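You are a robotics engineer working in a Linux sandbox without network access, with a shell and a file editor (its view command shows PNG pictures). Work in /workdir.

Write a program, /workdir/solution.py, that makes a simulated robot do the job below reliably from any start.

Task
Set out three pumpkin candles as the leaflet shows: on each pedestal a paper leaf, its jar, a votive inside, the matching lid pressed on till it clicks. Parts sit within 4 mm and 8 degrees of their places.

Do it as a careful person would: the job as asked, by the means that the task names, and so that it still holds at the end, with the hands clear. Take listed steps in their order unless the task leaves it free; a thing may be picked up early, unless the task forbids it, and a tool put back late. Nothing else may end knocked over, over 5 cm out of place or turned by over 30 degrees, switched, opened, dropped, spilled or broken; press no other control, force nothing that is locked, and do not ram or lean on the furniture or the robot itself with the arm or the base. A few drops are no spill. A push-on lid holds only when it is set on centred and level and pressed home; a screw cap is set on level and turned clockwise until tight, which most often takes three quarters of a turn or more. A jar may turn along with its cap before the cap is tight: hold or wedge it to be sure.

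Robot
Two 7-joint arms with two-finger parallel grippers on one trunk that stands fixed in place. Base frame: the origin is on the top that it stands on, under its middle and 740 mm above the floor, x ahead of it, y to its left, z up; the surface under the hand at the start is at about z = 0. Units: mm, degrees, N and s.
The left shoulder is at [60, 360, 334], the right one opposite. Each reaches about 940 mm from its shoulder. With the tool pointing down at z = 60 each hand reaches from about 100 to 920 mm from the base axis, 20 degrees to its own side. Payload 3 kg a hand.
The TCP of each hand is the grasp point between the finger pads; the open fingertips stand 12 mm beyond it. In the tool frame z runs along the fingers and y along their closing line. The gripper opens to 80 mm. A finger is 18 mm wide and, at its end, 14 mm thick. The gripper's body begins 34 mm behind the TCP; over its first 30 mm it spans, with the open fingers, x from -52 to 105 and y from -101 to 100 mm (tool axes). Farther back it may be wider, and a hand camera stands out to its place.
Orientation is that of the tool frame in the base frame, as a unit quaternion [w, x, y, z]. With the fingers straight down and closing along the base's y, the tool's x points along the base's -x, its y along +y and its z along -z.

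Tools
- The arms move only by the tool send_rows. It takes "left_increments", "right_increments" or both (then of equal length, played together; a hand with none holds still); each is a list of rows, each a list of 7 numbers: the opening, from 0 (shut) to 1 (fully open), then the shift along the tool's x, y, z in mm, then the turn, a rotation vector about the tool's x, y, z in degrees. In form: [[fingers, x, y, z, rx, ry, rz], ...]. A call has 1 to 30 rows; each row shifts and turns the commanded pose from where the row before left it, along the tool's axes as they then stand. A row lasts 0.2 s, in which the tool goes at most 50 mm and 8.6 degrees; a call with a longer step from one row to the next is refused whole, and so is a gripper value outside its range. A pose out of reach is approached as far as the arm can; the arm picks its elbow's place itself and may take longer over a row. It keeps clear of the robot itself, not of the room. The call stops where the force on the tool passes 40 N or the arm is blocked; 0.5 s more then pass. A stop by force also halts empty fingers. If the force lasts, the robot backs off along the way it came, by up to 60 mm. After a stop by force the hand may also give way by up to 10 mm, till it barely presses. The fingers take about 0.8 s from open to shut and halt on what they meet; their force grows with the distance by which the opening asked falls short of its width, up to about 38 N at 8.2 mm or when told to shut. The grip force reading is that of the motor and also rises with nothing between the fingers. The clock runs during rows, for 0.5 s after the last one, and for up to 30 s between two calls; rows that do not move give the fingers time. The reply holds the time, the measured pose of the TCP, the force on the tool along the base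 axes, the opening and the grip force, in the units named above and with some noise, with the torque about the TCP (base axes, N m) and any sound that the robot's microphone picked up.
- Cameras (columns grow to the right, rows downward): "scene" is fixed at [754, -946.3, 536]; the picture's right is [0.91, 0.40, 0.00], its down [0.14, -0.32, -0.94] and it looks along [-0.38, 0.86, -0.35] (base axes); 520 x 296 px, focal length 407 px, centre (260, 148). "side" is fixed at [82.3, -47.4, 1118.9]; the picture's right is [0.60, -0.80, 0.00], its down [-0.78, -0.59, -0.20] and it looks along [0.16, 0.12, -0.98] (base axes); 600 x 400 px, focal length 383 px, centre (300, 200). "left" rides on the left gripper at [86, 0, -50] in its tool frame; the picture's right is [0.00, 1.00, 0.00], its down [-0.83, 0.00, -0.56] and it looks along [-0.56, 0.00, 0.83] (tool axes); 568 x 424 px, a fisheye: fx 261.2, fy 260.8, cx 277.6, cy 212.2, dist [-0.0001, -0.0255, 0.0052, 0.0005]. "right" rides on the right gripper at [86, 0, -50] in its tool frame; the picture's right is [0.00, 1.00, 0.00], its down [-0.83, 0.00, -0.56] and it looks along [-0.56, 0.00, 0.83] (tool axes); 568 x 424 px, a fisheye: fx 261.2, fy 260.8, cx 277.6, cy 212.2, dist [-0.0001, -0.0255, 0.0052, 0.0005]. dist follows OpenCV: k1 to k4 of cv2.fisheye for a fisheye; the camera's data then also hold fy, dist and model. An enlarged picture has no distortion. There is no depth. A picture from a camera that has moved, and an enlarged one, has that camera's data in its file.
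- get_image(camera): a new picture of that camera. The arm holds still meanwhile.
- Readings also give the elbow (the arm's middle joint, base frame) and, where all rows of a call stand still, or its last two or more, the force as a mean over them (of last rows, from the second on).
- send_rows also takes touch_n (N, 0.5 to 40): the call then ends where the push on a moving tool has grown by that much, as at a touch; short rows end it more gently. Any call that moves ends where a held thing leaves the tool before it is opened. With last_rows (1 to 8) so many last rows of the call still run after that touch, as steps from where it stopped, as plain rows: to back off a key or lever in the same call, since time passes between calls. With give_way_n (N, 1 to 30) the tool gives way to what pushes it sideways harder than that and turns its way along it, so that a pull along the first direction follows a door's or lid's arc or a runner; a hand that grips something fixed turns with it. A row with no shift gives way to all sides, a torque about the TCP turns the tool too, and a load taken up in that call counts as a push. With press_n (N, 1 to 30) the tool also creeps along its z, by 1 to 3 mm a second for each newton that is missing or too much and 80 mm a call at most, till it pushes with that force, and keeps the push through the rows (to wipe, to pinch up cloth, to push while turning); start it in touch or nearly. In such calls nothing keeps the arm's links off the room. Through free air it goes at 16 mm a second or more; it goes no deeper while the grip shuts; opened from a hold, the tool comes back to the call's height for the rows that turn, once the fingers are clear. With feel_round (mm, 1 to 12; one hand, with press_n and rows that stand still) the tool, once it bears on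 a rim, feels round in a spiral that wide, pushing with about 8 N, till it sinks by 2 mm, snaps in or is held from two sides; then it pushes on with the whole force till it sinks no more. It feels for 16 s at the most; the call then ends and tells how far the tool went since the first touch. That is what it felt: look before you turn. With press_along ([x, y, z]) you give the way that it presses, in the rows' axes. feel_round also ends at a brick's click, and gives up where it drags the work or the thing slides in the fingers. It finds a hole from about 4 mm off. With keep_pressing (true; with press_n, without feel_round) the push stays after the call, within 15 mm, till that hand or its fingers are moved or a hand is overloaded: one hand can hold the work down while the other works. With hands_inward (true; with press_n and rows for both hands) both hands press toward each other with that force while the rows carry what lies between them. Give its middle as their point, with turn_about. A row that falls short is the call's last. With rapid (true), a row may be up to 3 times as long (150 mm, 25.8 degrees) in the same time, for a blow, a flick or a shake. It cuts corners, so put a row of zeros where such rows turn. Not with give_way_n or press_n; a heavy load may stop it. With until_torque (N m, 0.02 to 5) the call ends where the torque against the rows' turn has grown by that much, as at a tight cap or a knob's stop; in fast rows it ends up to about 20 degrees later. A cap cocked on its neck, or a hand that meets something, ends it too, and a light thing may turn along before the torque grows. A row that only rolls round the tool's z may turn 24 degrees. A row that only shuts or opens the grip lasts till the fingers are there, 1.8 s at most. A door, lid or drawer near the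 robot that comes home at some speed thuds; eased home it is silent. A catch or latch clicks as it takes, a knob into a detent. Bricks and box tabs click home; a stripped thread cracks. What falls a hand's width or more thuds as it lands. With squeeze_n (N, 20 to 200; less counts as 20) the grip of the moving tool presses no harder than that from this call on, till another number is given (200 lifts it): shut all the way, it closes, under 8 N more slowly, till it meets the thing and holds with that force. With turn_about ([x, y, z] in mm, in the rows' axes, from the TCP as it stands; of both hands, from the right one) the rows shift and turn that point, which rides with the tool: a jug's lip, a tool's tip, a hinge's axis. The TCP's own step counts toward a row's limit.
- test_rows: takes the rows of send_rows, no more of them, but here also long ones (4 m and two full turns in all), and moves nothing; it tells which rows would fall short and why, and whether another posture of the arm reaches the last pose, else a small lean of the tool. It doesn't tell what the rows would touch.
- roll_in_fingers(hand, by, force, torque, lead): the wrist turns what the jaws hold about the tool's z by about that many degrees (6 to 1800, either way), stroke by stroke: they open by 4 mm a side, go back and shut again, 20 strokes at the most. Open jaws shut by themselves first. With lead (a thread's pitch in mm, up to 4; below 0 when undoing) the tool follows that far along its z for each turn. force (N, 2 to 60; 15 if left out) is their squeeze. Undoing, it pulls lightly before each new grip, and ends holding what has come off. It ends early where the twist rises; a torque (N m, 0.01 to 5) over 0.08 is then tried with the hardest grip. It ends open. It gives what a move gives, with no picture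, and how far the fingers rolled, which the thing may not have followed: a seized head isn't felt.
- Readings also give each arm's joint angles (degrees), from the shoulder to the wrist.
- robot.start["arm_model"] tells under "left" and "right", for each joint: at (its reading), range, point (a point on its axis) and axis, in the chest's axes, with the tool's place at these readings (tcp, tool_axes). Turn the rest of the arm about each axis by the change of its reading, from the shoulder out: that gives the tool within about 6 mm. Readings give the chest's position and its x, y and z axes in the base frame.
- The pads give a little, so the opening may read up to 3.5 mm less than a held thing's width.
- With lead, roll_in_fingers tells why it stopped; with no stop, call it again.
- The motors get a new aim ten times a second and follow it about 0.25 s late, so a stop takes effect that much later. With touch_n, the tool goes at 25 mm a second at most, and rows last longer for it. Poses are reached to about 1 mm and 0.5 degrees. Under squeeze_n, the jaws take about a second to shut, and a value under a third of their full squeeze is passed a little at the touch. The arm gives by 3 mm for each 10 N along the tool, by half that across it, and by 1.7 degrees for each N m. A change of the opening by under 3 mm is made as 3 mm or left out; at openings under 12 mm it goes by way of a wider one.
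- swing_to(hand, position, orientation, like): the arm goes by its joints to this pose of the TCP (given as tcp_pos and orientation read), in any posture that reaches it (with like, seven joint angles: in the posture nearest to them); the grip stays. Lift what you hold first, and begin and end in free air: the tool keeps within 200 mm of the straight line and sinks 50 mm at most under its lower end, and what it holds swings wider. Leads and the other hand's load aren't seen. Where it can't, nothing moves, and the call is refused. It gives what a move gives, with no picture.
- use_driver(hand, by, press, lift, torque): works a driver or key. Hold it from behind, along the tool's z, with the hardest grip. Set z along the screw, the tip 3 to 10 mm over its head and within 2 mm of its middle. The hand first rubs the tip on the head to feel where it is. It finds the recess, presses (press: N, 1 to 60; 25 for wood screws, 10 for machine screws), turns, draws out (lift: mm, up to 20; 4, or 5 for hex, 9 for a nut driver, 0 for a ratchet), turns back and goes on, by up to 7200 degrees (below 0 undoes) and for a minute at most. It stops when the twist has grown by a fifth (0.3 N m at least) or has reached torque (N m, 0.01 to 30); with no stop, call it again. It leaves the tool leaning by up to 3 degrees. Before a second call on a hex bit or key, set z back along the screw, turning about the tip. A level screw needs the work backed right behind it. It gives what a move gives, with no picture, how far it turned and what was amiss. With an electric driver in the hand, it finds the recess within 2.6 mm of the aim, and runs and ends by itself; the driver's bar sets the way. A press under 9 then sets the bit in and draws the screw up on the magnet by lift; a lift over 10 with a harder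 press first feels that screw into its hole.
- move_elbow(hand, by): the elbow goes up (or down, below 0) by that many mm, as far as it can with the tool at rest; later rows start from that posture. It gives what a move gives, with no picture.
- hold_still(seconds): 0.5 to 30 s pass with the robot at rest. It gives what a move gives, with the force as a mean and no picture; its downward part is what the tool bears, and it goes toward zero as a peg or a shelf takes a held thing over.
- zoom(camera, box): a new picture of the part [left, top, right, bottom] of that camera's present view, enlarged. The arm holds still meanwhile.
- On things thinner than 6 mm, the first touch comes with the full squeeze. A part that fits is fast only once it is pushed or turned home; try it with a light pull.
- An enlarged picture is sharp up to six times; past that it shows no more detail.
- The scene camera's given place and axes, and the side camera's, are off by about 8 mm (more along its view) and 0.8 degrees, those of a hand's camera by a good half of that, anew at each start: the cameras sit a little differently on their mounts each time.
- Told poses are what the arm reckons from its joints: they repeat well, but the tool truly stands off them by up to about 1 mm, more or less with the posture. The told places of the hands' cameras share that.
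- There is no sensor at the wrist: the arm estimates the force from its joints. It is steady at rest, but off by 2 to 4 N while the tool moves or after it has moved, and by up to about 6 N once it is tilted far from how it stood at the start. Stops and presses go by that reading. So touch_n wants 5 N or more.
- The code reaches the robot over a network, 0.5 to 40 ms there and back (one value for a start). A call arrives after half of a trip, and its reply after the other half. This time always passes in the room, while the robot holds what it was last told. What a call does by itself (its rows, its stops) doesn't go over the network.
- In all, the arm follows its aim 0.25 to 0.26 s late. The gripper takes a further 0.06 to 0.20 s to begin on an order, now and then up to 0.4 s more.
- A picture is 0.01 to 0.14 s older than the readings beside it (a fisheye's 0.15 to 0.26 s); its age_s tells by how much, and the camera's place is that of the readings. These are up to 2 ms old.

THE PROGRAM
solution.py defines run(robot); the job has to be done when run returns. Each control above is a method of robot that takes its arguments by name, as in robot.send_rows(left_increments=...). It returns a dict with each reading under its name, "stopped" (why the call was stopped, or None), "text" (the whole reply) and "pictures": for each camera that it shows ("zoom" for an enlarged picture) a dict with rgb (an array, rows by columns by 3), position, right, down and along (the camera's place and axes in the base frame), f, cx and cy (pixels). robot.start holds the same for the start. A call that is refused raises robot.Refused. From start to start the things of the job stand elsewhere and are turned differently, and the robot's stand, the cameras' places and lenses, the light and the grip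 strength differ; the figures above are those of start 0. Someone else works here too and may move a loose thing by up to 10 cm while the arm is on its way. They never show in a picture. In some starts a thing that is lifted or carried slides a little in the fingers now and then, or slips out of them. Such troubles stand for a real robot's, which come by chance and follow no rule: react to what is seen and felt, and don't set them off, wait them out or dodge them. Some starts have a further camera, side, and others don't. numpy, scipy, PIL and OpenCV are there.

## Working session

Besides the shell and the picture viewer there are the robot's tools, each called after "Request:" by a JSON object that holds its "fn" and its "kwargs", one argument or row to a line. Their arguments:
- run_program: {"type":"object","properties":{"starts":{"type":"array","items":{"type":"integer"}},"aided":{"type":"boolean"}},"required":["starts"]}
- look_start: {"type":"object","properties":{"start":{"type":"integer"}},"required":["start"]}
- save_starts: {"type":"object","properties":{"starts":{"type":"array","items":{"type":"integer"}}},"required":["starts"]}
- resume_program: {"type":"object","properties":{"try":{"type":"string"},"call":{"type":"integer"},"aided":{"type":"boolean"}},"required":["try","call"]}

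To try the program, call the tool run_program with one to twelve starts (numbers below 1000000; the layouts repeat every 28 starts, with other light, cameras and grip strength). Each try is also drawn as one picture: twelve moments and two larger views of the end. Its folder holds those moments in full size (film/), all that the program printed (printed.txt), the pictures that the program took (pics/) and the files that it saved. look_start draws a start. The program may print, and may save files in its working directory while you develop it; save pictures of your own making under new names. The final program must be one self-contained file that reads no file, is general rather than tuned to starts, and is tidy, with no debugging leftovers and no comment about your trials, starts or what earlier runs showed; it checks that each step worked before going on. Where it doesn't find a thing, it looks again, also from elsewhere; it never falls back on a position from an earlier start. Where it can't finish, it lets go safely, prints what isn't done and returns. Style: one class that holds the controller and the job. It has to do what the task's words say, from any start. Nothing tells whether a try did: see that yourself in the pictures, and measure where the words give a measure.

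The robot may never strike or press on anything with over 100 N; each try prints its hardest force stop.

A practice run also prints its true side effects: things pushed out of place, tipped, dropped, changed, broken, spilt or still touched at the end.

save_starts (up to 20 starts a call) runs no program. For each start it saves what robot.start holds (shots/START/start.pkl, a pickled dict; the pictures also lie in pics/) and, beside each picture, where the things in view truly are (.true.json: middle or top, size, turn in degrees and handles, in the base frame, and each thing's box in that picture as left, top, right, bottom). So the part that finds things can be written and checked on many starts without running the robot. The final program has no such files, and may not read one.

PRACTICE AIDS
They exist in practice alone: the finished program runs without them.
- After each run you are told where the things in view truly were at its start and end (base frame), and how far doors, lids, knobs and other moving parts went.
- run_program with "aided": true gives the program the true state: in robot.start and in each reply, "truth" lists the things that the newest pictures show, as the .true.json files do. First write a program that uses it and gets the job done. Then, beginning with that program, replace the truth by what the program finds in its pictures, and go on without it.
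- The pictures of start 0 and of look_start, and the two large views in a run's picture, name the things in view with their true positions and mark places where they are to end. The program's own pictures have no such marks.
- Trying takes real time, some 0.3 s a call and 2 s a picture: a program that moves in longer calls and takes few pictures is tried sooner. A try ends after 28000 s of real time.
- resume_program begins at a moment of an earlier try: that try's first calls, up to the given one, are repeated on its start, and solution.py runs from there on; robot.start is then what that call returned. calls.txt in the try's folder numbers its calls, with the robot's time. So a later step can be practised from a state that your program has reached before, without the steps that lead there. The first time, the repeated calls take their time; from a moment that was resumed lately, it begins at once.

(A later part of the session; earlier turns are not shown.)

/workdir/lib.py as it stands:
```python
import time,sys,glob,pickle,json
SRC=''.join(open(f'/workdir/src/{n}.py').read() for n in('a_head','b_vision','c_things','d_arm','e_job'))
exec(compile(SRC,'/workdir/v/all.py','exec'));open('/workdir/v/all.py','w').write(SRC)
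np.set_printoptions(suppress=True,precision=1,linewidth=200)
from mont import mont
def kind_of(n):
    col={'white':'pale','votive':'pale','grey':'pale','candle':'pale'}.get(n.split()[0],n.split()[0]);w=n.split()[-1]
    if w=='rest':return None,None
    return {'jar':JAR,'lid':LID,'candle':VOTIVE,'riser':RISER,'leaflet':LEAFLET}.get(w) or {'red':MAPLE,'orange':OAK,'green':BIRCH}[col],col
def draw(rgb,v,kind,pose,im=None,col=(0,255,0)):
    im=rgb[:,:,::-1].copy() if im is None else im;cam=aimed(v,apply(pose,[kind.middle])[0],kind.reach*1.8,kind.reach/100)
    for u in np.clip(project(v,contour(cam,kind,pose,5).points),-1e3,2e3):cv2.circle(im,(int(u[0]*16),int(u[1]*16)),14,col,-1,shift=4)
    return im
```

```bash
cd /workdir && sed -n 1,330p src/e_job.py
```

```text
# ---------------------------------------------------------------- the controller and the job

class CandleSetter:
    """Finds the parts with the hands' cameras and moves them one by one, checking each step.
    One arm works at a time while the other is parked.  A step that goes wrong raises RuntimeError;
    the job then goes on from what is known to be done."""

    TRIES = 10                       # for each part
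    NEAR_ENOUGH = (2.2, 4.5)         # mm and degrees by which a part may be seen to miss its place

    def __init__(self, robot):
        self.robot, self.state = robot, robot.start
        self.random = np.random.default_rng(0)
        self.clicked, self.at_rest = False, False
        chest = shift(*robot.start['chest position'])
        chest[:3, :3] = np.transpose(robot.start['chest axes'])
        self.arms = [Record(name=name, sign=sign, lens=make_view(robot.start['pictures'][name]),
                            shoulder=chest @ shift(*robot.start['arm_model'][name]['point'][1]),
                            mount=np.eye(4), table=None, opening=80, aim=None, load=None, grip=None)
                     for name, sign in (('left', -1), ('right', 1))]
        for arm in self.arms:
            arm.eye = inv(self.tool(arm)) @ arm.lens.told
        self.active = self.arms[0]
        self.wall, self.raised, self.unseen = 560.0, [], np.ones(TOP.shape[:2])
        self.riser = Record(kind=RISER, colour='pale', pose=None)
        self.leaflet = Record(kind=LEAFLET, colour='pale', pose=None)
        stacks = [[(p.leaf, p.leaf_colour), (JAR, p.colour), (VOTIVE, 'pale'), (LID, p.colour)] for p in PLAN]
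        self.parts = [Record(kind=stack[level][0], colour=stack[level][1], pedestal=pedestal, level=level,
                             pose=None, done=False, inspected=False, staged=False,
                             tries=0, shunned=[])
                      for level in range(4) for pedestal, stack in zip(PLAN, stacks)]

    # ---- readings and moves

    def call(self, control, **arguments):
        try:
            reply = getattr(self.robot, control)(**arguments)
        except self.robot.Refused as refusal:
            raise RuntimeError(f'{control} was refused: {refusal}') from refusal
        self.clicked |= 'snap' in str(reply.get('heard'))
        if control in ('send_rows', 'swing_to', 'hold_still'):
            self.state, self.at_rest = reply, control == 'hold_still'
        return reply

    def tool(self, arm):
        pose = shift(*self.state[f'{arm.name}_tcp_pos'])
        pose[:3, :3] = Rotation.from_quat(self.state[f'{arm.name}_orientation'], scalar_first=True).as_matrix()
        return pose

    def joints(self, arm):
        return np.array(self.state[f'{arm.name}_joint angles'])

    def width(self, arm):
        return self.state[f'{arm.name}_gripper_width']

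    def other(self, arm):
        return self.arms[arm is self.arms[0]]

    def rows(self, arm, poses, stride):
        """Rows that take the tool straight to each pose in turn."""
        rows, tool = [], self.tool(arm) if arm.aim is None else arm.aim
        for pose in poses:
            step = step_between(tool, pose)
            count = int(max(size(step[:3]) / stride, size(step[3:]) / 5)) + 1
            for k in range(count):
                axes = nudged(tool, step * k / count)[:3, :3]
                rows.append([arm.opening / 80, *(step.reshape(2, 3) @ axes / count).ravel().tolist()])
            tool = pose
        return {f'{arm.name}_increments': rows}

    def glide(self, arm, poses, stride=20, **options):
        """Goes straight through the poses.  Tells whether something stopped the tool."""
        stopped = self.call('send_rows', **self.rows(arm, poses, stride), **options)['stopped']
        arrived = not stopped and size(step_between(self.tool(arm), poses[-1])) < 1.6
        arm.aim = poses[-1] if arrived else None
        self.check_load(arm)
        return bool(stopped)

    def set_fingers(self, arm, opening, **options):
        arm.opening = opening
        self.call('send_rows', **{f'{arm.name}_increments': [[opening / 80] + [0] * 6]}, **options)

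    def check_load(self, arm):
        part = arm.load
        if part and self.width(arm) < 0.55 * part.kind.hold.width:
            self.lose(part, self.tool(arm))
            arm.load = None
            raise RuntimeError('it slipped out of the fingers')

    def swing(self, arm, posture):
        """Takes the arm to a posture by a route that keeps clear of everything."""
        if np.abs(self.joints(arm) - posture).max() < 1:
            return
        balls = hand_balls(self.width(arm))
        if arm.load:
            balls = np.vstack([balls, carried(inv(arm.grip), arm.load.kind.balls)])
        unseen = 290 if self.leaflet.pose is None else 170 if self.riser.pose is None else 50
        solids = self.solids(arm, self.joints(self.other(arm))) + placed([TABLE], shift(z=unseen))
        stations = route(arm, self.joints(arm), posture, balls, solids, self.random)
        for start, end in zip(stations, stations[1:]):
            steps = np.linspace(start, end, int(np.abs(end - start)[:6].max() / 50) + 2)
            for before, after in zip(steps, steps[1:]):
                if self.hop(arm, before, after):
                    raise RuntimeError(f'the arm was stopped: {self.state["stopped"]}')

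    def hop(self, arm, before, after):
        """One short move by the joints; by rows along the same way if that is refused."""
        pose = tool_pose(arm, after)
        turn = Rotation.from_matrix(pose[:3, :3]).as_quat(scalar_first=True)
        try:
            reply = self.call('swing_to', hand=arm.name, position=pose[:3, 3].tolist(),
                              orientation=turn.tolist(), like=after.tolist())
        except RuntimeError:
            return any(self.glide(arm, [way], 35) for way in tool_pose(arm, np.linspace(before, after, 6)[1:]))
        arm.aim = None if reply['stopped'] else pose
        self.check_load(arm)
        return bool(reply['stopped'])

    def park(self, arm):
        if size(step_between(self.tool(arm), tool_pose(arm, PARKED))) > 10:
            self.swing(arm, PARKED)

    def travel(self, arm, posture):
        self.park(self.other(arm))
        self.active = arm
        self.swing(arm, posture)

    # ---- the room

    def things(self):
        return [thing for thing in [self.riser, self.leaflet] + self.parts if thing.pose is not None]

    def structure(self):
        return POST + [solid for arm in self.arms for solid in placed(BASE, arm.shoulder)]

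    def solids(self, arm, others_joints=PARKED, without=None):
        """All that the arm has to keep off."""
        frames = joint_frames(self.other(arm), others_joints)
        balls = np.vstack([link_balls(frames, {**UPPER_ARM, **FOREARM}),
                           carried(frames[-1], np.array([(0, 0, -70, 112.0)]))])
        return ([TABLE, block((-2000, 2000), (self.wall, 2000), (-500, 2000))] + self.structure()
                + [column(x, y, radius + 20, z - radius, z + radius) for x, y, z, radius in balls]
                + [solid for thing in self.things() if thing is not without
                   for solid in placed(thing.kind.solids, thing.pose)])

    def table_top(self):
        """Where on the table's grid a part can lie."""
        return (TOP[..., 0] < 770) & (TOP[..., 1] > -760) & (TOP[..., 1] < self.wall - 50)

    def stack(self, part):
        return [other for other in self.parts if other.pedestal is part.pedestal]

    def goals(self, part):
        """The poses, all alike, in which a part is in its place.  A lid's stem points as in the
        leaflet, unless many tries have not got it on that way."""
        place = part.pedestal
        goal = self.riser.pose @ shift(place.x, 0, place.top)
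        if part.level == 0:
            goal = goal @ spin(Z, place.turn) @ shift(place.beyond)
        elif part.kind is JAR:
            goal = goal @ shift(z=1)
        else:
            goal[:2, 3] = self.stack(part)[1].pose[:2, 3]
            goal = goal @ shift(z=7 if part.kind is VOTIVE else 42)
        return goal @ (JAR.turns if part.kind is LID and part.tries > 6 else part.kind.turns)

    def miss(self, part):
        """By how many mm and degrees a part is off its place."""
        step = step_between(nearest(self.goals(part), part.pose), part.pose)
        return size(step[:3]), tilt(part.pose) if part.kind is VOTIVE else size(step[3:])

    # ---- looking

    def view(self, arm, target=None, radius=0):
        """A picture from the hand's camera, enlarged to a radius about the target if that fits in."""
        if not self.at_rest:
            self.call('hold_still', seconds=0.5)
        tool, lens, picture = self.tool(arm), arm.lens, None
        if target is not None:
            lens.pose = tool @ arm.eye
            half = max(47, lens.f[0] * np.arctan2(radius, size(target - lens.pose[:3, 3])))
            if half < 150:
                u, v = np.clip(project(lens, target), half, np.array(lens.shape[::-1]) - half).tolist()
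                box = [u - half, v - half, u + half, v + half]
                picture = self.call('zoom', camera=arm.name, box=[float(edge) for edge in box])['pictures']['zoom']
        if picture is None:
            picture = self.call('get_image', camera=arm.name)['pictures'][arm.name]
        view = make_view(picture, arm.mount, arm.table)
        if arm.table is None:
            view.table = arm.table = table_colour(view)
        hide(view, hand_pieces(self.width(arm)), tool, 0.8)
        hide(view, [bulk(solid) for solid in self.structure()], np.eye(4), 0.6)
        return view

    def hide_thing(self, view, thing, pose):
        large = thing.kind in (RISER, LEAFLET)
        pieces = [bulk(solid) for solid in thing.kind.solids] if large else sum(thing.kind.layers, [])
        hide(view, pieces, pose, 0.6)

    def view_of(self, arm, thing, pose, slack):
        """A picture of a thing that is expected at a pose, with what is in front of it left out."""
        middle = apply(pose, [thing.kind.middle])[0]
        view = self.view(arm, middle, thing.kind.reach * 1.15 + slack)
        if arm.load and arm.load is not thing:
            self.hide_thing(view, arm.load, self.tool(arm) @ inv(arm.grip))
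        for other in self.things():
            higher = other.pose[2, 3] - pose[2, 3]
            nearer = size(view.pose[:3, 3] - middle) - size(view.pose[:3, 3] - apply(other.pose, [other.kind.middle])[0])
            if other is thing or higher < -20 or (higher < 20 and nearer < 0):
                continue
            if other.kind is JAR and size(other.pose[:3, 3] - pose[:3, 3]) < 15:
                view.open *= filled(view, [polygon(view, ring(20, 47.4), other.pose)])
            else:
                self.hide_thing(view, other, other.pose)
        return view

    def find_at(self, arm, part, pose, slack, level=False):
        """The pose of a part that is expected near this one, or None if it is not there."""
        middle = shift(*apply(pose, [part.kind.middle])[0])
        guesses = middle @ spin(Z, np.array([0, -12, 12])) @ inv(middle) @ pose
        found = recognise(self.view_of(arm, part, pose, slack), part.kind, part.colour, guesses, slack, level)
        if found.quality < 0.42 or found.shown < 0.2:
            return None
        return nearest(found.pose @ part.kind.turns, pose)

    def refind(self, arm, part, slack, level=False):
        """Measures a part anew where it is thought to be."""
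        expected, part.pose = part.pose, self.find_at(arm, part, part.pose, slack, level)
        if part.pose is None:
            self.lose(part, expected)
            raise RuntimeError(f'the {self.describe(part)} is not where it was')

    def see_riser(self, arm):
        """The riser's pose as it looks from here."""
        view = self.view_of(arm, self.riser, self.riser.pose, 100)
        found = fit([view], [colour_map(view, 'pale')], RISER, self.riser.pose, (4, 4, 0, 0, 0, 1.5), (6, 4, 3, 2, 1.5))
        if found.quality < 0.3:
            raise RuntimeError('the riser is not where it was')
        return found.pose

    def scan(self, arm, slope):
        """Looks for all missing parts from where the arm stands."""
        wide = self.view(arm)
        for thing in self.things():
            self.hide_thing(wide, thing, thing.pose)
        near = size(TOP[..., :2] - wide.pose[:2, 3]) < slope * wide.pose[2, 3]
        self.unseen *= 1 - 0.8 * near * sample(wide, wide.open, TOP)
        for colour in ('red', 'green', 'blue', 'orange', 'pale'):
            alike = [part for part in self.parts if part.colour == colour]
            kinds = {id(part.kind): part.kind for part in alike}.values()
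            for spot in blobs(wide, colour, near & self.table_top())[:10]:
                missing = [part for part in alike if part.pose is None]
                if not missing or sample(wide, wide.open, spot[None, None]) < 0.5:
                    continue
                close = self.view(arm, spot, 100)
                found = max((recognise(close, kind, colour, shift(*spot[:2]) @ kind.rests, 26) for kind in kinds),
                            key=lambda result: result.evidence)
                part = next((part for part in missing if part.kind is found.kind), None)
                if part and found.quality > 0.45 and found.shown > 0.5:
                    part.pose = found.pose
                    self.hide_thing(wide, part, part.pose)

    def go_and_see(self, arms, target, poses, extra=0):
        """Takes one of the arms to the easiest of these tool poses from which its camera has a
        free view of the target, and returns that arm."""
        choices = []
        for arm in arms:
            sight = np.linspace((poses @ arm.eye)[:, :3, 3], target, 12)[:-3]
            blocked = np.any([distance(solid, sight) < 5 for solid in self.solids(arm)], (0, 1))
            cost, begin = assess(arm, poses[:, None], self.width(arm), self.solids(arm) + placed([TABLE], shift(z=70)))
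            cost += extra + 6 * blocked + size(begin - self.joints(arm)) / 150 + (arm is not self.active)
            choices.append((cost.min(), begin[cost.argmin()], arm))
        cost, posture, arm = min(choices, key=lambda choice: choice[0])
        if np.isinf(cost):
            raise RuntimeError('no place to look from')
        self.travel(arm, posture)
        return arm

    def find_large(self, thing, views, poses):
        """Finds the riser or the leaflet, among these poses, in views over the table."""
        kind, hues = thing.kind, [colour_map(view, 'pale') for view in views]
        guesses = locate(views, kind, poses) @ spin(Z, np.array([0, 180] if kind is RISER else [0]))
        found = max((fit(views, hues, kind, guess, (20, 20, 0, 0, 0, 8), (24, 18, 14, 10, 8, 6)) for guess in guesses),
                    key=lambda result: result.evidence)
        if found.quality < 0.15:
            raise RuntimeError(f'the {kind.name} was not found')
        thing.pose = found.pose

    def find_fixtures(self, posture):
        """Finds the wall, the leaflet and the riser from above, with both cameras."""
        views = []
        for arm in self.arms:
            self.travel(arm, posture)
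            views.append(self.view(arm))
        self.wall = table_edge(views[0]) + 50
        x, y, yaw = lattice(range(440, 800, 14), range(-500, 600, 14), range(-130, -45, 5)).T
        self.find_large(self.leaflet, views, shift(x, y) @ spin(Z, yaw))
        for view in views:
            self.hide_thing(view, self.leaflet, self.leaflet.pose)
        x, y, yaw = lattice(range(100, 660, 16), range(-520, 620, 16), range(0, 180, 6)).T
        self.find_large(self.riser, views, shift(x, y) @ spin(Z, yaw))

    def calibrate(self, arm):
        """Measures the riser, and how the camera sits on the hand, from three unlike sides."""
        views, stood = [], []
        targets = apply(self.riser.pose, lattice((-50, 0, 50), [0], [40]))
        for away in (320, 210, 210):
            poses = np.vstack([lookouts(target, away, (-5, 15, 30)) for target in targets])
            apart = [size(step_between(poses, earlier)[:, 3:]) for earlier in stood] or [0]
            self.go_and_see([arm], targets[1], poses, -np.minimum(np.min(apart, 0), 130) / 30)
            stood.append(self.tool(arm))
            views.append(self.view_of(arm, self.riser, self.riser.pose, 100))
        hues = [colour_map(view, 'pale') for view in views]
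        found = max((fit(views, hues, RISER, guess, (10, 10, 0.3, 0, 0, 3), (16, 12, 9, 6, 4, 3, 2, 2, 1.5),
                         mount_spread=(4, 4, 5, 0.5, 0.5, 0.5))
                     for guess in self.riser.pose @ spin(Z, np.array([0, 180]))), key=lambda result: result.evidence)
        if found.quality < 0.35:
            raise RuntimeError('the riser was not seen clearly')
        self.riser.pose, arm.mount = found.pose, found.mount

    def survey(self, posture):
        """Finds what can be seen from above, with the arms in this posture."""
        for arm in self.arms:
            tool = self.tool(arm)
            self.glide(arm, [shift(z=max(420 - tool[2, 3], 0)) @ tool], 40)
        self.find_fixtures(posture)
        for arm in self.arms[::-1]:
            self.calibrate(arm)
            self.travel(arm, posture)
            self.scan(arm, 0.9)
```

```bash
cd /workdir && sed -n 331,660p src/e_job.py; cat dev_tail.py mk.py rp.py ed.py
```

```text
    def lose(self, part, pose):
        """Notes that a part is no longer where it was."""
        part.pose, part.done = None, False
        self.unseen = np.maximum(self.unseen, 0.15 + np.exp(-(size(TOP[..., :2] - pose[:2, 3]) / 150) ** 2))

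    def seek(self, parts, looks):
        """Looks for missing parts, each time at the place where they most likely have gone unseen."""
        for _ in range(looks):
            if all(part.pose is not None for part in parts):
                return
            solids = self.structure() + [s for thing in self.things() for s in placed(thing.kind.solids, thing.pose)]
            free = np.min([distance(solid, TOP + [0, 0, 10]) for solid in solids], 0) > 20
            hope = blurred(self.unseen * free * self.table_top(), 12)
            target = TOP.reshape(-1, 3)[hope.argmax()] + [0, 0, 20]
            self.unseen *= 1 - 0.5 * (size(TOP - target) < 100)
            poses = np.vstack([lookouts(target, away, (5, 20, 34)) for away in (330, 450)])
            self.scan(self.go_and_see(self.arms, target, poses), 1.1)

    # ---- planning

    def release_poses(self, part, targets, grips):
        """Where the tool lets go of a part.  The fingers do not fit into a jar: they take a votive
        down until they are just above the rim."""
        tools = targets @ grips
        if part.kind is VOTIVE and targets[..., 2, 3].min() > 20:
            tips = apply(grips, [(-9, 0, 12), (9, 0, 12)])[..., 2].min(-1)
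            tools = shift(z=np.maximum(44 - tips, 0)) @ tools
        return tools

    def reach(self, arm, part, contacts, grips):
        """The cost of taking or leaving a part at each of these tool poses, and the posture to begin from."""
        ways = approach(contacts)
        load = carried(ways @ inv(grips)[..., None, :, :], part.kind.balls)
        cost, begin = assess(arm, ways, part.kind.hold.opening, self.solids(arm, without=part), load)
        for other, contact in part.shunned:
            cost += 6.0 * (other is arm) * (size(step_between(contacts, contact)) < 25)
        return cost, begin

    def spots(self, part, rest):
        """Poses at open spots of the table for a part that lies as rest does, and their costs."""
        points = lattice(range(180, 620, 40), range(-440, 480, 40), [20])
        solids = self.solids(self.active, without=part)[1:]
        room = np.min([distance(solid, points) for solid in solids], 0) - part.kind.reach
        cost = np.where(room > 25, np.maximum(1 - room / 110, 0) * 3, np.inf)
        for place in self.raised:
            cost += 4 * np.maximum(1 - size(points - place) / 300, 0)
        cost += size(points[:, :2] - [400, 0]) / 250 + self.random.uniform(0, 0.5, len(points))
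        best = [k for k in np.argsort(cost)[:16] if np.isfinite(cost[k])]
        if not best:
            raise RuntimeError('no free spot on the table')
        middle = apply(rest, [part.kind.middle])[0]
        turned = all_round(shift(*-middle[:2]) @ rest, 30)
        return (shift(*points[best, :2].T)[:, None] @ turned).reshape(-1, 4, 4), np.repeat(cost[best], len(turned))

    def boxed_in(self, part):
        """Whether no grip will reach a part once the parts before it are in their places."""
        poses = [other.pose for other in self.parts]
        for other in self.parts:
            if other.level < part.level:
                other.pose = self.goals(other)[0]
        grips = part.kind.hold.grips
        costs = [self.reach(arm, part, part.pose @ grips, grips)[0] for arm in self.arms]
        for other, pose in zip(self.parts, poses):
            other.pose = pose
        return np.isinf(costs).all()

    def plan(self, part, aside=False):
        """Chooses the arm and the grip for a part.  If no good grip serves both where it lies and at
        its place, it is first set down at a spot from which one does.  None if no grip reaches it."""
        hold, period = part.kind.hold, 360 / len(self.goals(part))
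        alike = (hold.lean[:, None] == hold.lean) & ((hold.yaw[:, None] - hold.yaw) % period == 0)
        contacts, releases = part.pose @ hold.grips, self.release_poses(part, self.goals(part)[0], hold.grips)
        steep = np.where(np.abs(contacts[:, 2, 1]) > 0.35, np.inf, 3 * (1 + contacts[:, 2, 2]))
        choices = []
        for arm in self.arms:
            take, begin = self.reach(arm, part, contacts, hold.grips)
            leave = np.where(alike, self.reach(arm, part, releases, hold.grips)[0], np.inf).min(1)
            choices += [Record(arm=arm, grip=grip, posture=posture, take=a, leave=b, spots=None)
                        for grip, posture, a, b in zip(hold.grips, begin, take + hold.cost + steep, leave + hold.cost)]
        takers = sorted((c for c in choices if np.isfinite(c.take)), key=lambda c: c.take)
        leavers = sorted((c for c in choices if np.isfinite(c.leave)), key=lambda c: c.leave)
        if not leavers:
            raise RuntimeError('no grip reaches its place')
        if not takers:
            return None
        direct = min(takers, key=lambda c: c.take + c.leave + 0.3 * (c.arm is not self.active))
        good = direct.take + direct.leave < takers[0].take + leavers[0].leave + (20 if part.staged else 7)
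        if good and not aside:
            return direct
        spots, cost = self.spots(part, np.eye(4))
        onward = np.min([c.leave + self.reach(c.arm, part, spots @ c.grip, c.grip)[0] for c in leavers[:30:6]], 0)
        for choice in takers[:12]:
            if np.isfinite(self.reach(choice.arm, part, spots @ choice.grip, choice.grip)[0] + onward).any():
                choice.spots = spots, cost + onward
                return choice
        if np.isfinite(direct.leave) and not aside:
            return direct
        takers[0].spots = self.spots(part, part.pose)
        return takers[0]

    # ---- handling

    def descend(self, arm, part, contact, above=7):
        """Brings the tool to just above a pose of contact, and returns the way back up."""
        way = approach(contact)
        clear = gaps(carried(way, hand_balls(part.kind.hold.opening)), self.solids(arm, without=part)).min() > -2.5
        verdict = self.call('test_rows', **self.rows(arm, [way[2], contact], 20))
        if not clear or 'every row is in reach' not in verdict['text']:
            part.shunned.append((arm, contact))
            raise RuntimeError('the way down is not clear')
        if self.glide(arm, [way[2]], touch_n=12) or self.glide(arm, [shift(z=above) @ contact], touch_n=8):
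            part.shunned.append((arm, contact))
            self.glide(arm, [way[1], way[0]])
            raise RuntimeError('the hand met something on its way down')
        return [way[2], way[0]]

    def hover(self, arm, part, posture):
        """Takes the open hand over a part and finds the part again from there."""
        self.park(self.other(arm))
        self.set_fingers(arm, part.kind.hold.opening)
        self.travel(arm, posture)
        expected = part.pose
        self.refind(arm, part, 14)
        off = size(step_between(expected, part.pose))
        if off > 20:
            raise RuntimeError('it lies otherwise than it seemed')
        if part.inspected and off < 4:
            part.pose = expected
        part.inspected = False

    def drag(self, part):
        """Slides a leaf whose stalk no grip reaches into the open, under the fingertips."""
        angles = np.radians(np.arange(0, 360, 20))
        slides = shift(60 * np.cos(angles), 60 * np.sin(angles))
        solids = self.solids(self.active, without=part)[1:]
        stalks = carried(slides @ part.pose @ part.kind.hold.grips[0], np.zeros((1, 4)))
        blades = carried(slides @ part.pose, part.kind.balls)
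        slide = slides[np.argmax(gaps(stalks, solids).min(1) + 3 * np.minimum(gaps(blades, solids).min(1), 10))]
        choices = []
        for arm in self.arms:
            cost, begin = self.reach(arm, part, shift(z=4) @ part.pose @ FINGERTIPS, FINGERTIPS)
            cost += self.reach(arm, part, shift(z=4) @ slide @ part.pose @ FINGERTIPS, FINGERTIPS)[0]
            cost += gaps(carried(FINGERTIPS, hand_balls(part.kind.hold.opening)), part.kind.solids[-1:])[:, 0] < 5
            choices.append((cost.min(), begin[cost.argmin()], FINGERTIPS[cost.argmin()], arm))
        cost, posture, touch, arm = min(choices, key=lambda choice: choice[0])
        if np.isinf(cost):
            raise RuntimeError('no grip reaches it')
        self.hover(arm, part, posture)
        self.descend(arm, part, shift(z=4) @ part.pose @ touch)
        self.glide(arm, [shift(z=-12) @ part.pose @ touch], 3, touch_n=6)
        self.glide(arm, [slide @ self.tool(arm)], 5, press_n=7, press_along=self.downward(arm))
        self.glide(arm, approach(self.tool(arm))[2::-2])
        part.pose = slide @ part.pose
        self.refind(arm, part, 30)

    def pick(self, arm, part, grip, posture):
        hold = part.kind.hold
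        self.hover(arm, part, posture)
        contact = part.pose @ grip
        way_up = self.descend(arm, part, contact)
        self.glide(arm, [contact], 4, touch_n=8)
        self.set_fingers(arm, 0, squeeze_n=hold.squeeze)
        if abs(self.width(arm) - hold.width) > 2 + 0.12 * hold.width:
            part.shunned.append((arm, contact))
            self.set_fingers(arm, hold.opening)
            self.glide(arm, way_up)
            raise RuntimeError('the fingers did not close on it')
        short = inv(contact) @ self.tool(arm)
        short[1, 3] = 0    # the closing fingers have centred the part
        arm.load, arm.grip, part.pose = part, grip @ short, None
        self.glide(arm, way_up)

    def measure_grip(self, arm):
        """Looks whether the load has slid in the fingers.  Tells whether it was made out."""
        part = arm.load
        view = self.view_of(arm, part, self.tool(arm) @ inv(arm.grip), 8)
        tool, hue = self.tool(arm), colour_map(view, part.colour)
        same = fit([view], [hue], part.kind, tool @ inv(arm.grip), (0.8, 0.8, 0.8, 1, 1, 1), (2, 1.5, 1, 1), tool)
        starts = [shift(z=-drop) @ tool @ spin(Y, angle) @ inv(arm.grip) for drop in (0, 4, 8) for angle in (0, -10, 10)]
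        slid = max((fit([view], [hue], part.kind, pose, (3, 0.7, 3, 2, 5, 5), (4, 3, 2, 1.5, 1, 1), tool)
                    for pose in starts), key=lambda result: result.quality)
        if slid.quality > max(same.quality + 0.15, 0.45):
            arm.grip = inv(slid.pose) @ tool
        return max(same.quality, slid.quality) > 0.35

    def measure_support(self, arm, part):
        """Looks at what the part is to be set on or into."""
        if part.level >= 2:
            self.refind(arm, self.stack(part)[1], 8)
        elif size(step_between(self.riser.pose, self.see_riser(arm))) > 4:
            raise RuntimeError('the riser is not where it was')

    def downward(self, arm):
        return (-self.tool(arm)[2, :3]).tolist()

    def press(self, arm):
        """Presses a lid straight down until it clicks, feeling for the mouth if need be."""
        still, arm.aim = {f'{arm.name}_increments': [[0] * 7] * 6}, None
        for options in ({'press_n': 18}, {'press_n': 26, 'feel_round': 3}):
            if not self.clicked:
                self.call('send_rows', **still, press_along=self.downward(arm), **options)

    def place(self, arm, spots=None):
        """Sets the load in its place, or down at the best of these spots with their costs."""
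        part = arm.load
        targets, extra = spots or (self.goals(part), 0)
        cost, begin = self.reach(arm, part, self.release_poses(part, targets, arm.grip), arm.grip)
        best = np.argmin(cost + extra + size(begin - self.joints(arm)) / 300)
        if np.isinf(cost[best]):
            raise RuntimeError('it cannot be set down from this grip')
        self.travel(arm, begin[best])
        target = targets[best]
        if not self.measure_grip(arm) and spots is None:
            raise RuntimeError('it is not held as it should be')
        if spots is None:
            self.measure_support(arm, part)
            target = self.goals(part)[best]
        contact = self.release_poses(part, target, arm.grip)
        self.clicked = False
        way_up = self.descend(arm, part, contact)
        last = 1 if part.level == 0 else 0 if part.kind is VOTIVE and spots is None else -4
        self.glide(arm, [shift(z=last) @ contact], 2, touch_n=6)
        if part.kind is LID and spots is None:
            self.press(arm)
        arm.load, part.pose = None, target
        self.set_fingers(arm, part.kind.hold.opening)
        self.glide(arm, way_up)
        if spots is None:
            self.judge(arm, part)
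        else:
            part.staged = True
            self.refind(arm, part, 10)

    def put_down(self, arm, spots):
        """Sets the load down where it is meant to go or, failing that, somewhere on the table."""
        for attempt in range(6):
            try:
                return self.place(arm, spots if attempt < 2 else self.spots(arm.load, np.eye(4)))
            except RuntimeError as setback:
                if not arm.load:
                    raise
                print(f'{self.describe(arm.load)}: {setback}')
        part, tool = arm.load, self.tool(arm)
        self.glide(arm, [shift(z=-tool[2, 3]) @ tool], touch_n=6)
        arm.load = None
        self.set_fingers(arm, part.kind.hold.opening)
        self.lose(part, tool)
        self.glide(arm, [tool])

    def judge(self, arm, part):
        """Checks that a part is in its place.  Leaves and jars are measured from straight above,
        together with the riser."""
        if part.level < 2:
            middle = apply(part.pose, [part.kind.middle])[0]
            arm = self.go_and_see(self.arms, middle, lookouts(middle, 240, (27, 34, 41)))
            self.refind(arm, part, 10, level=True)
            part.pose, part.inspected = self.riser.pose @ inv(self.see_riser(arm)) @ part.pose, True
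        else:
            self.refind(arm, part, 8)
        off, turned = self.miss(part)
        near = off < self.NEAR_ENOUGH[0] and turned < self.NEAR_ENOUGH[1]
        part.done = self.clicked if part.kind is LID else near or part.kind is VOTIVE
        if not part.done:
            raise RuntimeError('it did not click' if part.kind is LID else f'it sits {off:.1f} mm and {turned:.0f} degrees off')

    # ---- the job

    def describe(self, part):
        colour = {'pale': 'white'}.get(part.colour, part.colour)
        if part.kind is VOTIVE:
            return 'votive for the ' + self.describe(self.stack(part)[1])
        return f'{colour} {part.kind.name}'

    def next_part(self):
        """All leaves come first, then the jars, the votives and the lids."""
        due = [part for part in self.parts if not part.done and part.tries < self.TRIES
               and all(below.done for below in self.stack(part)[:part.level])]
        return min(due, key=lambda part: (part.level, part.tries // 3), default=None)

    def advance(self, part, aside=False):
        """Takes a part one move nearer to its place, or only aside to an open spot."""
        self.seek([part], 4)
        if part.pose is None:
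            raise RuntimeError('it was not found')
        choice = self.plan(part, aside)
        if choice:
            self.pick(choice.arm, part, choice.grip, choice.posture)
            self.put_down(choice.arm, choice.spots)
        elif part.level == 0:
            self.drag(part)
        else:
            raise RuntimeError('no grip reaches it')

    def attempt(self, name, step, *arguments):
        try:
            step(*arguments)
        except RuntimeError as setback:
            print(f'{name}: {setback}')
            return False
        return True

    def run(self):
        postures_above = SURVEYING + np.outer([0, -20, 20, -35], np.eye(7)[0])
        if any(self.attempt('survey', self.survey, posture) for posture in postures_above):
            self.attempt('survey', self.seek, self.parts, 10)
            self.raised = [leaf.pose[:3, 3] for leaf in self.parts[:3] if leaf.pose is not None]
            for part in self.parts[3:]:
                if part.pose is not None and self.boxed_in(part):
                    self.attempt(self.describe(part), self.advance, part, True)
            while part := self.next_part():
                part.tries += 1
                self.attempt(self.describe(part), self.advance, part)
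            self.attempt('parking', self.park, self.active)
        undone = [self.describe(part) for part in self.parts if not part.done]
        print('Not done: ' + ', '.join(undone) if undone else 'All three candles are set out.')


def run(robot):
    CandleSetter(robot).run()


import pickle, time, traceback, copy
class Tap:
    def __init__(s, robot):
        s.robot, s.start, s.Refused = robot, robot.start, robot.Refused; s.log = []; s.keep('start', {}, robot.start)
    def keep(s, name, k, r):
        s.log.append((name, k, {**r, 'pictures': {c: {a: b for a, b in p.items() if a != 'rgb'} for c, p in r.get('pictures', {}).items()}} if isinstance(r, dict) else str(r)))
    def __getattr__(s, name):
        def call(**k):
            try: r = getattr(s.robot, name)(**k)
            except s.Refused as e: s.keep(name, k, e); raise
            s.keep(name, k, r); return r
        return call
EVENTS = []
def snap(c):
    T = [c.riser, c.leaflet] + c.parts
    ix = lambda t: next((i for i, o in enumerate(T) if o is t), None)
    return copy.deepcopy(dict(n=len(c.robot.log), cpu=time.process_time(), wall=c.wall, active=c.active.name,
        things=[{k: v for k, v in vars(t).items() if k not in ('kind', 'pedestal', 'shunned')} for t in T],
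        arms=[{**{k: v for k, v in vars(a).items() if k not in ('lens', 'load')}, 'load': ix(a.load)} for a in c.arms]))
def traced(name):
    f = getattr(CandleSetter, name)
    def g(c, *a, **k):
        T = [c.riser, c.leaflet] + c.parts
        def enc(x):
            for i, o in enumerate(T):
                if o is x: return ('T', i)
            for i, o in enumerate(c.arms):
                if o is x: return ('A', i)
            return copy.deepcopy(x) if isinstance(x, (np.ndarray, int, float, str)) else None
        e = dict(name=name, args=[enc(x) for x in a], kw={n: enc(x) for n, x in k.items()}, before=snap(c)); EVENTS.append(e)
        try: r = f(c, *a, **k); e['result'] = enc(r); return r
        except RuntimeError as x: e['error'] = str(x); raise
        finally: e['after'] = snap(c)
    setattr(CandleSetter, name, g)
for _n in ('find_at', 'measure_grip', 'measure_support', 'calibrate', 'scan', 'find_fixtures', 'advance', 'pick', 'place', 'descend', 'press', 'plan', 'see_riser', 'seek', 'drag', 'judge'):
    if hasattr(CandleSetter, _n): traced(_n)
def run(robot):
    tap = Tap(robot)
    try: CandleSetter(tap).run()
    except Exception: print(traceback.format_exc()[-900:])
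    finally: pickle.dump((tap.log, EVENTS), open('log.pkl', 'wb'))
import sys
src=''.join(open(f'/workdir/src/{n}.py').read() for n in('a_head','b_vision','c_things','d_arm','e_job'))
if sys.argv[1:]!=['final']:src+=open('/workdir/dev_tail.py').read()
open('/workdir/solution.py','w').write(src);compile(src,'solution.py','exec')
"""replay helpers"""
from lib import *
import os
class Run:
    def __init__(s,name):
        s.dir=name if os.path.isdir(str(name)) else glob.glob(f'runs/{name}*')[0]
        d=pickle.load(open(s.dir+'/log.pkl','rb'));s.log,s.events=d if isinstance(d,tuple) else (d,[])
        files=sorted(f for f in glob.glob(s.dir+'/pics/*.png') if not os.path.basename(f).startswith('000'))
        s.file=dict(zip([i for i,(n,k,r) in enumerate(s.log) if n in('zoom','get_image') and isinstance(r,dict)],files))
    def reply(s,i):
        n,k,r=s.log[i]
        if isinstance(r,str):return r
        return {**r,'pictures':{c:{**p,'rgb':cv2.imread(s.file[i] if i else f'{s.dir}/pics/000_{c}.png')[:,:,::-1]} for c,p in r['pictures'].items()}}
    def truth(s,i,thing,near=None):
        """true record of a thing, from the newest picture up to call i"""
        for j in range(min(i,len(s.log))-1,-1,-1):
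            r=s.log[j][2]
            if isinstance(r,dict) and r.get('pictures') and 'truth' in r:
                c=[t for t in r['truth'] if kind_of(t['name'])[0] is thing.kind and kind_of(t['name'])[1]==thing.colour]
                if c:return min(c,key=lambda t:0 if near is None else size(np.array(t['centre'])-near[:3,3]))
                if near is not None and thing.kind is not RISER:return None
    def setter(s,snap,cls=None):
        c=(cls or CandleSetter)(Player(s,snap['n']));T=[c.riser,c.leaflet]+c.parts;c.T=T
        for t,d in zip(T,snap['things']):vars(t).update(pickle.loads(pickle.dumps(d)))
        for a,d in zip(c.arms,snap['arms']):vars(a).update({**d,'load':None if d['load'] is None else T[d['load']]})
        c.wall=snap['wall'];c.active=c.arms[snap['active']=='right']
        for n,k,r in s.log[:snap['n']]:
            if n in('send_rows','swing_to','hold_still') and isinstance(r,dict):c.state,c.at_rest=r,n=='hold_still'
        return c
    def args(s,c,e):return [(c.T if x[0]=='T' else c.arms)[x[1]] if isinstance(x,tuple) else x for x in e['args']]
class Refused(Exception):pass
class Player:
    Refused=Refused
    def __init__(s,run,n=1):s.run,s.n,s.start=run,n,run.reply(0)
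    def __getattr__(s,name):
        def call(**k):
            ok=(name,) if name not in('zoom','get_image') else('zoom','get_image')
            while s.run.log[s.n][0] not in ok:s.n+=1
            r=s.run.reply(s.n);s.n+=1
            if isinstance(r,str):raise Refused(r)
            if len(ok)>1:s.last=p=next(iter(r['pictures'].values()));r['pictures']={c:p for c in('zoom','left','right')}
            return r
        return call
MID={'leaf':14,'jar':24,'votive':19,'lid':25,'riser':37.5,'leaflet':133}
def err(thing,pose,t):
    if pose is None:return 'None'
    if t is None:return 'no truth'
    k=thing.kind;x={id(MAPLE):.6,id(OAK):-.8,id(BIRCH):1}.get(id(k),0)
    d=apply(pose,[(x,0,MID[k.name])])[0]-t['centre'];per=360/len(getattr(k,'turns',[0]))
    y=0 if k is VOTIVE else (heading(pose)-t['yaw']+per/2)%per-per/2
    return f"{d[0]:5.1f}{d[1]:5.1f}{d[2]:5.1f} y{y:5.1f} t{tilt(pose):3.0f}/{t['tilt']:.0f}"
def nm(t):return t.colour[:3]+t.kind.name[:3]
def report(R,only=None,lo=0,hi=9999):
    for e in sorted(R.events,key=lambda e:(e['after']['n'],-e['before']['n'])):
        n=e['name']
        if not lo<=e['after']['n']<=hi:continue
        if 'error' in e and n in('advance','place') and not(n=='advance' and any(o.get('error')==e['error'] and o['name']=='place' and o['after']['n']==e['after']['n'] for o in R.events)):print('     !!',e['error'][:60])
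        if n=='plan' and 'error' not in e:print('--')
        if only and n not in only:continue
        if n in('advance','plan','pick','place','descend','seek','press','drag','judge','measure_support'):
            if 'error' in e and n=='advance':pass
            continue
        c=R.setter(e['after']);a=R.args(c,e);i=e['after']['n'];h=f"{i:4d} {n[:9]:9s} {a[0].name[0] if a and hasattr(a[0],'name') else ' '}"
        if n=='find_at':print(h,nm(a[1]),err(a[1],e.get('result'),R.truth(i,a[1],a[2])))
        elif n=='measure_grip':
            p=a[0].load;P=c.tool(a[0])@inv(a[0].grip);t=R.truth(i,p,P);g=e['before']['arms'][a[0].name=='right']['grip']
            print(h,nm(p),err(p,P,t),'| blind',err(p,c.tool(a[0])@inv(g),t),e.get('error',''))
        elif n in('calibrate','find_fixtures') or n=='measure_support' and a[1].level<2:
            print(h,'riser ',err(c.riser,c.riser.pose,R.truth(i,c.riser)),step_between(np.eye(4),a[0].mount).round(2) if n=='calibrate' else '',e.get('error',''))
        elif n=='see_riser':print(h,'riser ',err(c.riser,e.get('result'),R.truth(i,c.riser)))
        elif n=='scan':
            for t,b in zip(c.T,e['before']['things']):
                if b['pose'] is None and t.pose is not None:print(h,nm(t),err(t,t.pose,R.truth(i,t)) if t.kind is not VOTIVE else t.pose[:3,3])
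def moves(R,a,b):
    for i in range(a,b):
        n,k,r=R.log[i]
        if isinstance(r,str):print(i,n,'REFUSED',r);continue
        if n not in('send_rows','swing_to','test_rows'):continue
        if n=='test_rows':print(i,r['text'][:150]);continue
        h=k.get('hand') or ('left' if 'left_increments' in k else 'right')
        print(i,n[:5],h[0],len(k.get(h+'_increments',[])),{a:b for a,b in k.items() if a in('touch_n','press_n','feel_round','squeeze_n')},np.array(r[h+'_tcp_pos']),'F',np.array(r[h+'_contact_force']),'w',r[h+'_gripper_width'],r['stopped'] or '',r.get('heard') or '')
if __name__=='__main__':report(Run(sys.argv[1]),sys.argv[4:],*map(int,sys.argv[2:4]))
class Ed:
    def __init__(s,n):s.p=f'/workdir/src/{n}.py';s.s=open(s.p).read()
    def __enter__(s):return s
    def __exit__(s,t,*a):
        if t is None:open(s.p,'w').write(s.s)
    def __call__(s,a,b):
        assert s.s.count(a)>=1,a
        s.s=s.s.replace(a,b,1)
    def span(s,a,b,new):
        i=s.s.index(a);j=s.s.index(b,i);s.s=s.s[:i]+new+s.s[j:]
```

```bash
cd /workdir && cat lib.py t_track.py tp.sh; ls; ls runs | tail -20; cat runs/013_start60/printed.txt; cat runs/013_start75/printed.txt
```

```text
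import time,sys,glob,pickle,json
SRC=''.join(open(f'/workdir/src/{n}.py').read() for n in('a_head','b_vision','c_things','d_arm','e_job'))
exec(compile(SRC,'/workdir/v/all.py','exec'));open('/workdir/v/all.py','w').write(SRC)
np.set_printoptions(suppress=True,precision=1,linewidth=200)
from mont import mont
def kind_of(n):
    col={'white':'pale','votive':'pale','grey':'pale','candle':'pale'}.get(n.split()[0],n.split()[0]);w=n.split()[-1]
    if w=='rest':return None,None
    return {'jar':JAR,'lid':LID,'candle':VOTIVE,'riser':RISER,'leaflet':LEAFLET}.get(w) or {'red':MAPLE,'orange':OAK,'green':BIRCH}[col],col
def draw(rgb,v,kind,pose,im=None,col=(0,255,0)):
    im=rgb[:,:,::-1].copy() if im is None else im;cam=aimed(v,apply(pose,[kind.middle])[0],kind.reach*1.8,kind.reach/100)
    for u in np.clip(project(v,contour(cam,kind,pose,5).points),-1e3,2e3):cv2.circle(im,(int(u[0]*16),int(u[1]*16)),14,col,-1,shift=4)
    return im
from rp import *
R=Run(sys.argv[1]);c=CandleSetter(Player(R));cmd={}
lo,hi=map(int,sys.argv[2:4])
for i,(n,k,r) in enumerate(R.log):
    if isinstance(r,str) or n not in('send_rows','swing_to','hold_still'):continue
    for a in c.arms:
        if n=='swing_to' and k['hand']==a.name:
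            c.state=r;cmd[a.name]=shift(*k['position']);cmd[a.name][:3,:3]=Rotation.from_quat(k['orientation'],scalar_first=True).as_matrix()
            if lo<=i<hi:print(i,'swing meas-cmd',step_between(cmd[a.name],c.tool(a)))
        rows=k.get(a.name+'_increments')
        if rows:
            T0=T=c.tool(a);C=cmd.get(a.name,T)
            for w in rows:S=nudged(np.eye(4),np.array(w[1:],float));T=T@S;C=C@S
            cmd[a.name]=C;c.state=r
            if lo<=i<hi:print(i,a.name[0],'move',step_between(T0,T)[:3],'meas-aim',step_between(T,c.tool(a)),'meas-cmd',step_between(C,c.tool(a))[:3],np.array(r[a.name+'_contact_force']),'STOP' if r['stopped'] else '')
    c.state=r
export OMP_NUM_THREADS=1; A=($@); n=$((${#A[@]}/2))
(timeout 550 python t_plan.py ${A[@]:0:$n} 2>&1| awk '!s[$0]++' > /tmp/a.txt &  timeout 550 python t_plan.py ${A[@]:$n} 2>&1| awk '!s[$0]++' > /tmp/b.txt; wait); cat /tmp/a.txt /tmp/b.txt | sed -E 's/[a-zA-Z]{4}:[lr][0-9]+\/[0-5]\+[0-5] //g' | tr '\n' ' ' | sed 's/==/\n==/g; s/All three candles are set out./OK/g'
__pycache__
base.py
cal0.npy
cal20.npy
conv.py
dev_tail.py
ed.py
kin.py
leaves.pkl
lib.py
lids.pkl
m_col.py
m_col2.py
m_env.py
m_goal.py
m_goal2.py
m_leaf.py
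m_leaf2.py
m_parts.py
m_riser.py
mk.py
mont.py
pics
pk.py
rp.py
runs
shapes0.py
shots
solution.py
src
start0
sv.py
t_dbg.py
t_fix.py
t_ik.py
t_lid.py
t_lid2.py
t_lid3.py
t_plan.py
t_post.py
t_probe.py
t_shape.py
t_top.py
t_track.py
t_vis.py
t_why.py
tp.sh
tr.py
v
vis.py
009_start19
009_start4
010_start28
010_start31
010_start34
010_start35
010_start37
010_start39
010_start40
010_start43
010_start45
010_start48
010_start51
010_start54
011_start0
012_start0
013_start60
013_start66
013_start75
013_start79
orange leaf: it lies otherwise than it seemed
orange leaf: the fingers did not close on it
orange leaf: it lies otherwise than it seemed
orange leaf: it lies otherwise than it seemed
orange leaf: it lies otherwise than it seemed
white jar: the white jar is not where it was
white jar: the white jar is not where it was
white jar: the white jar is not where it was
orange jar: it sits 2.5 mm and 2 degrees off
orange jar: it sits 1.2 mm and 8 degrees off
blue jar: it sits 2.7 mm and 2 degrees off
white jar: the arm was stopped: stopped (left hand): the force on the tool passed its limit at 40 N (the readings are from after the stop); the commanded pose is now the measured one
white jar: no grip reaches it
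white jar: no grip reaches it
white jar: no grip reaches it
white jar: no grip reaches it
white jar: no grip reaches it
white jar: no grip reaches it
votive for the orange jar: the arm was stopped: stopped (left hand): the force on the tool passed its limit at 63 N (the readings are from after the stop); the commanded pose is now the measured one
votive for the orange jar: the arm was stopped: stopped (left hand): the force on the tool passed its limit at 40 N (the readings are from after the stop); the commanded pose is now the measured one
votive for the orange jar: the arm was stopped: stopped (left hand): the force on the tool passed its limit at 40 N (the readings are from after the stop); the commanded pose is now the measured one
votive for the blue jar: the arm was stopped: stopped (left hand): the force on the tool passed its limit at 40 N (the readings are from after the stop); the commanded pose is now the measured one
votive for the blue jar: the arm was stopped: stopped (left hand): the force on the tool passed its limit at 40 N (the readings are from after the stop); the commanded pose is now the measured one
votive for the blue jar: the arm was stopped: stopped (left hand): the force on the tool passed its limit at 40 N (the readings are from after the stop); the commanded pose is now the measured one
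votive for the orange jar: the arm was stopped: stopped (left hand): the force on the tool passed its limit at 40 N (the readings are from after the stop); the commanded pose is now the measured one
votive for the orange jar: the arm was stopped: stopped (left hand): the force on the tool passed its limit at 40 N (the readings are from after the stop); the commanded pose is now the measured one
blue lid: it slipped out of the fingers
Not done: white jar, votive for the white jar, white lid
votive for the white jar: the way down is not clear
red leaf: it sits 6.5 mm and 4 degrees off
red leaf: it sits 4.6 mm and 3 degrees off
red leaf: it sits 4.3 mm and 3 degrees off
green leaf: it sits 2.4 mm and 0 degrees off
orange leaf: the way down is not clear
orange leaf: the way down is not clear
red leaf: it sits 4.2 mm and 3 degrees off
red leaf: it sits 4.6 mm and 3 degrees off
red leaf: it sits 5.8 mm and 4 degrees off
red leaf: it sits 3.7 mm and 4 degrees off
red leaf: it sits 3.5 mm and 4 degrees off
red leaf: it sits 3.6 mm and 2 degrees off
red leaf: it sits 4.2 mm and 4 degrees off
orange jar: the way down is not clear
Not done: red leaf, white jar, votive for the white jar, white lid
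```

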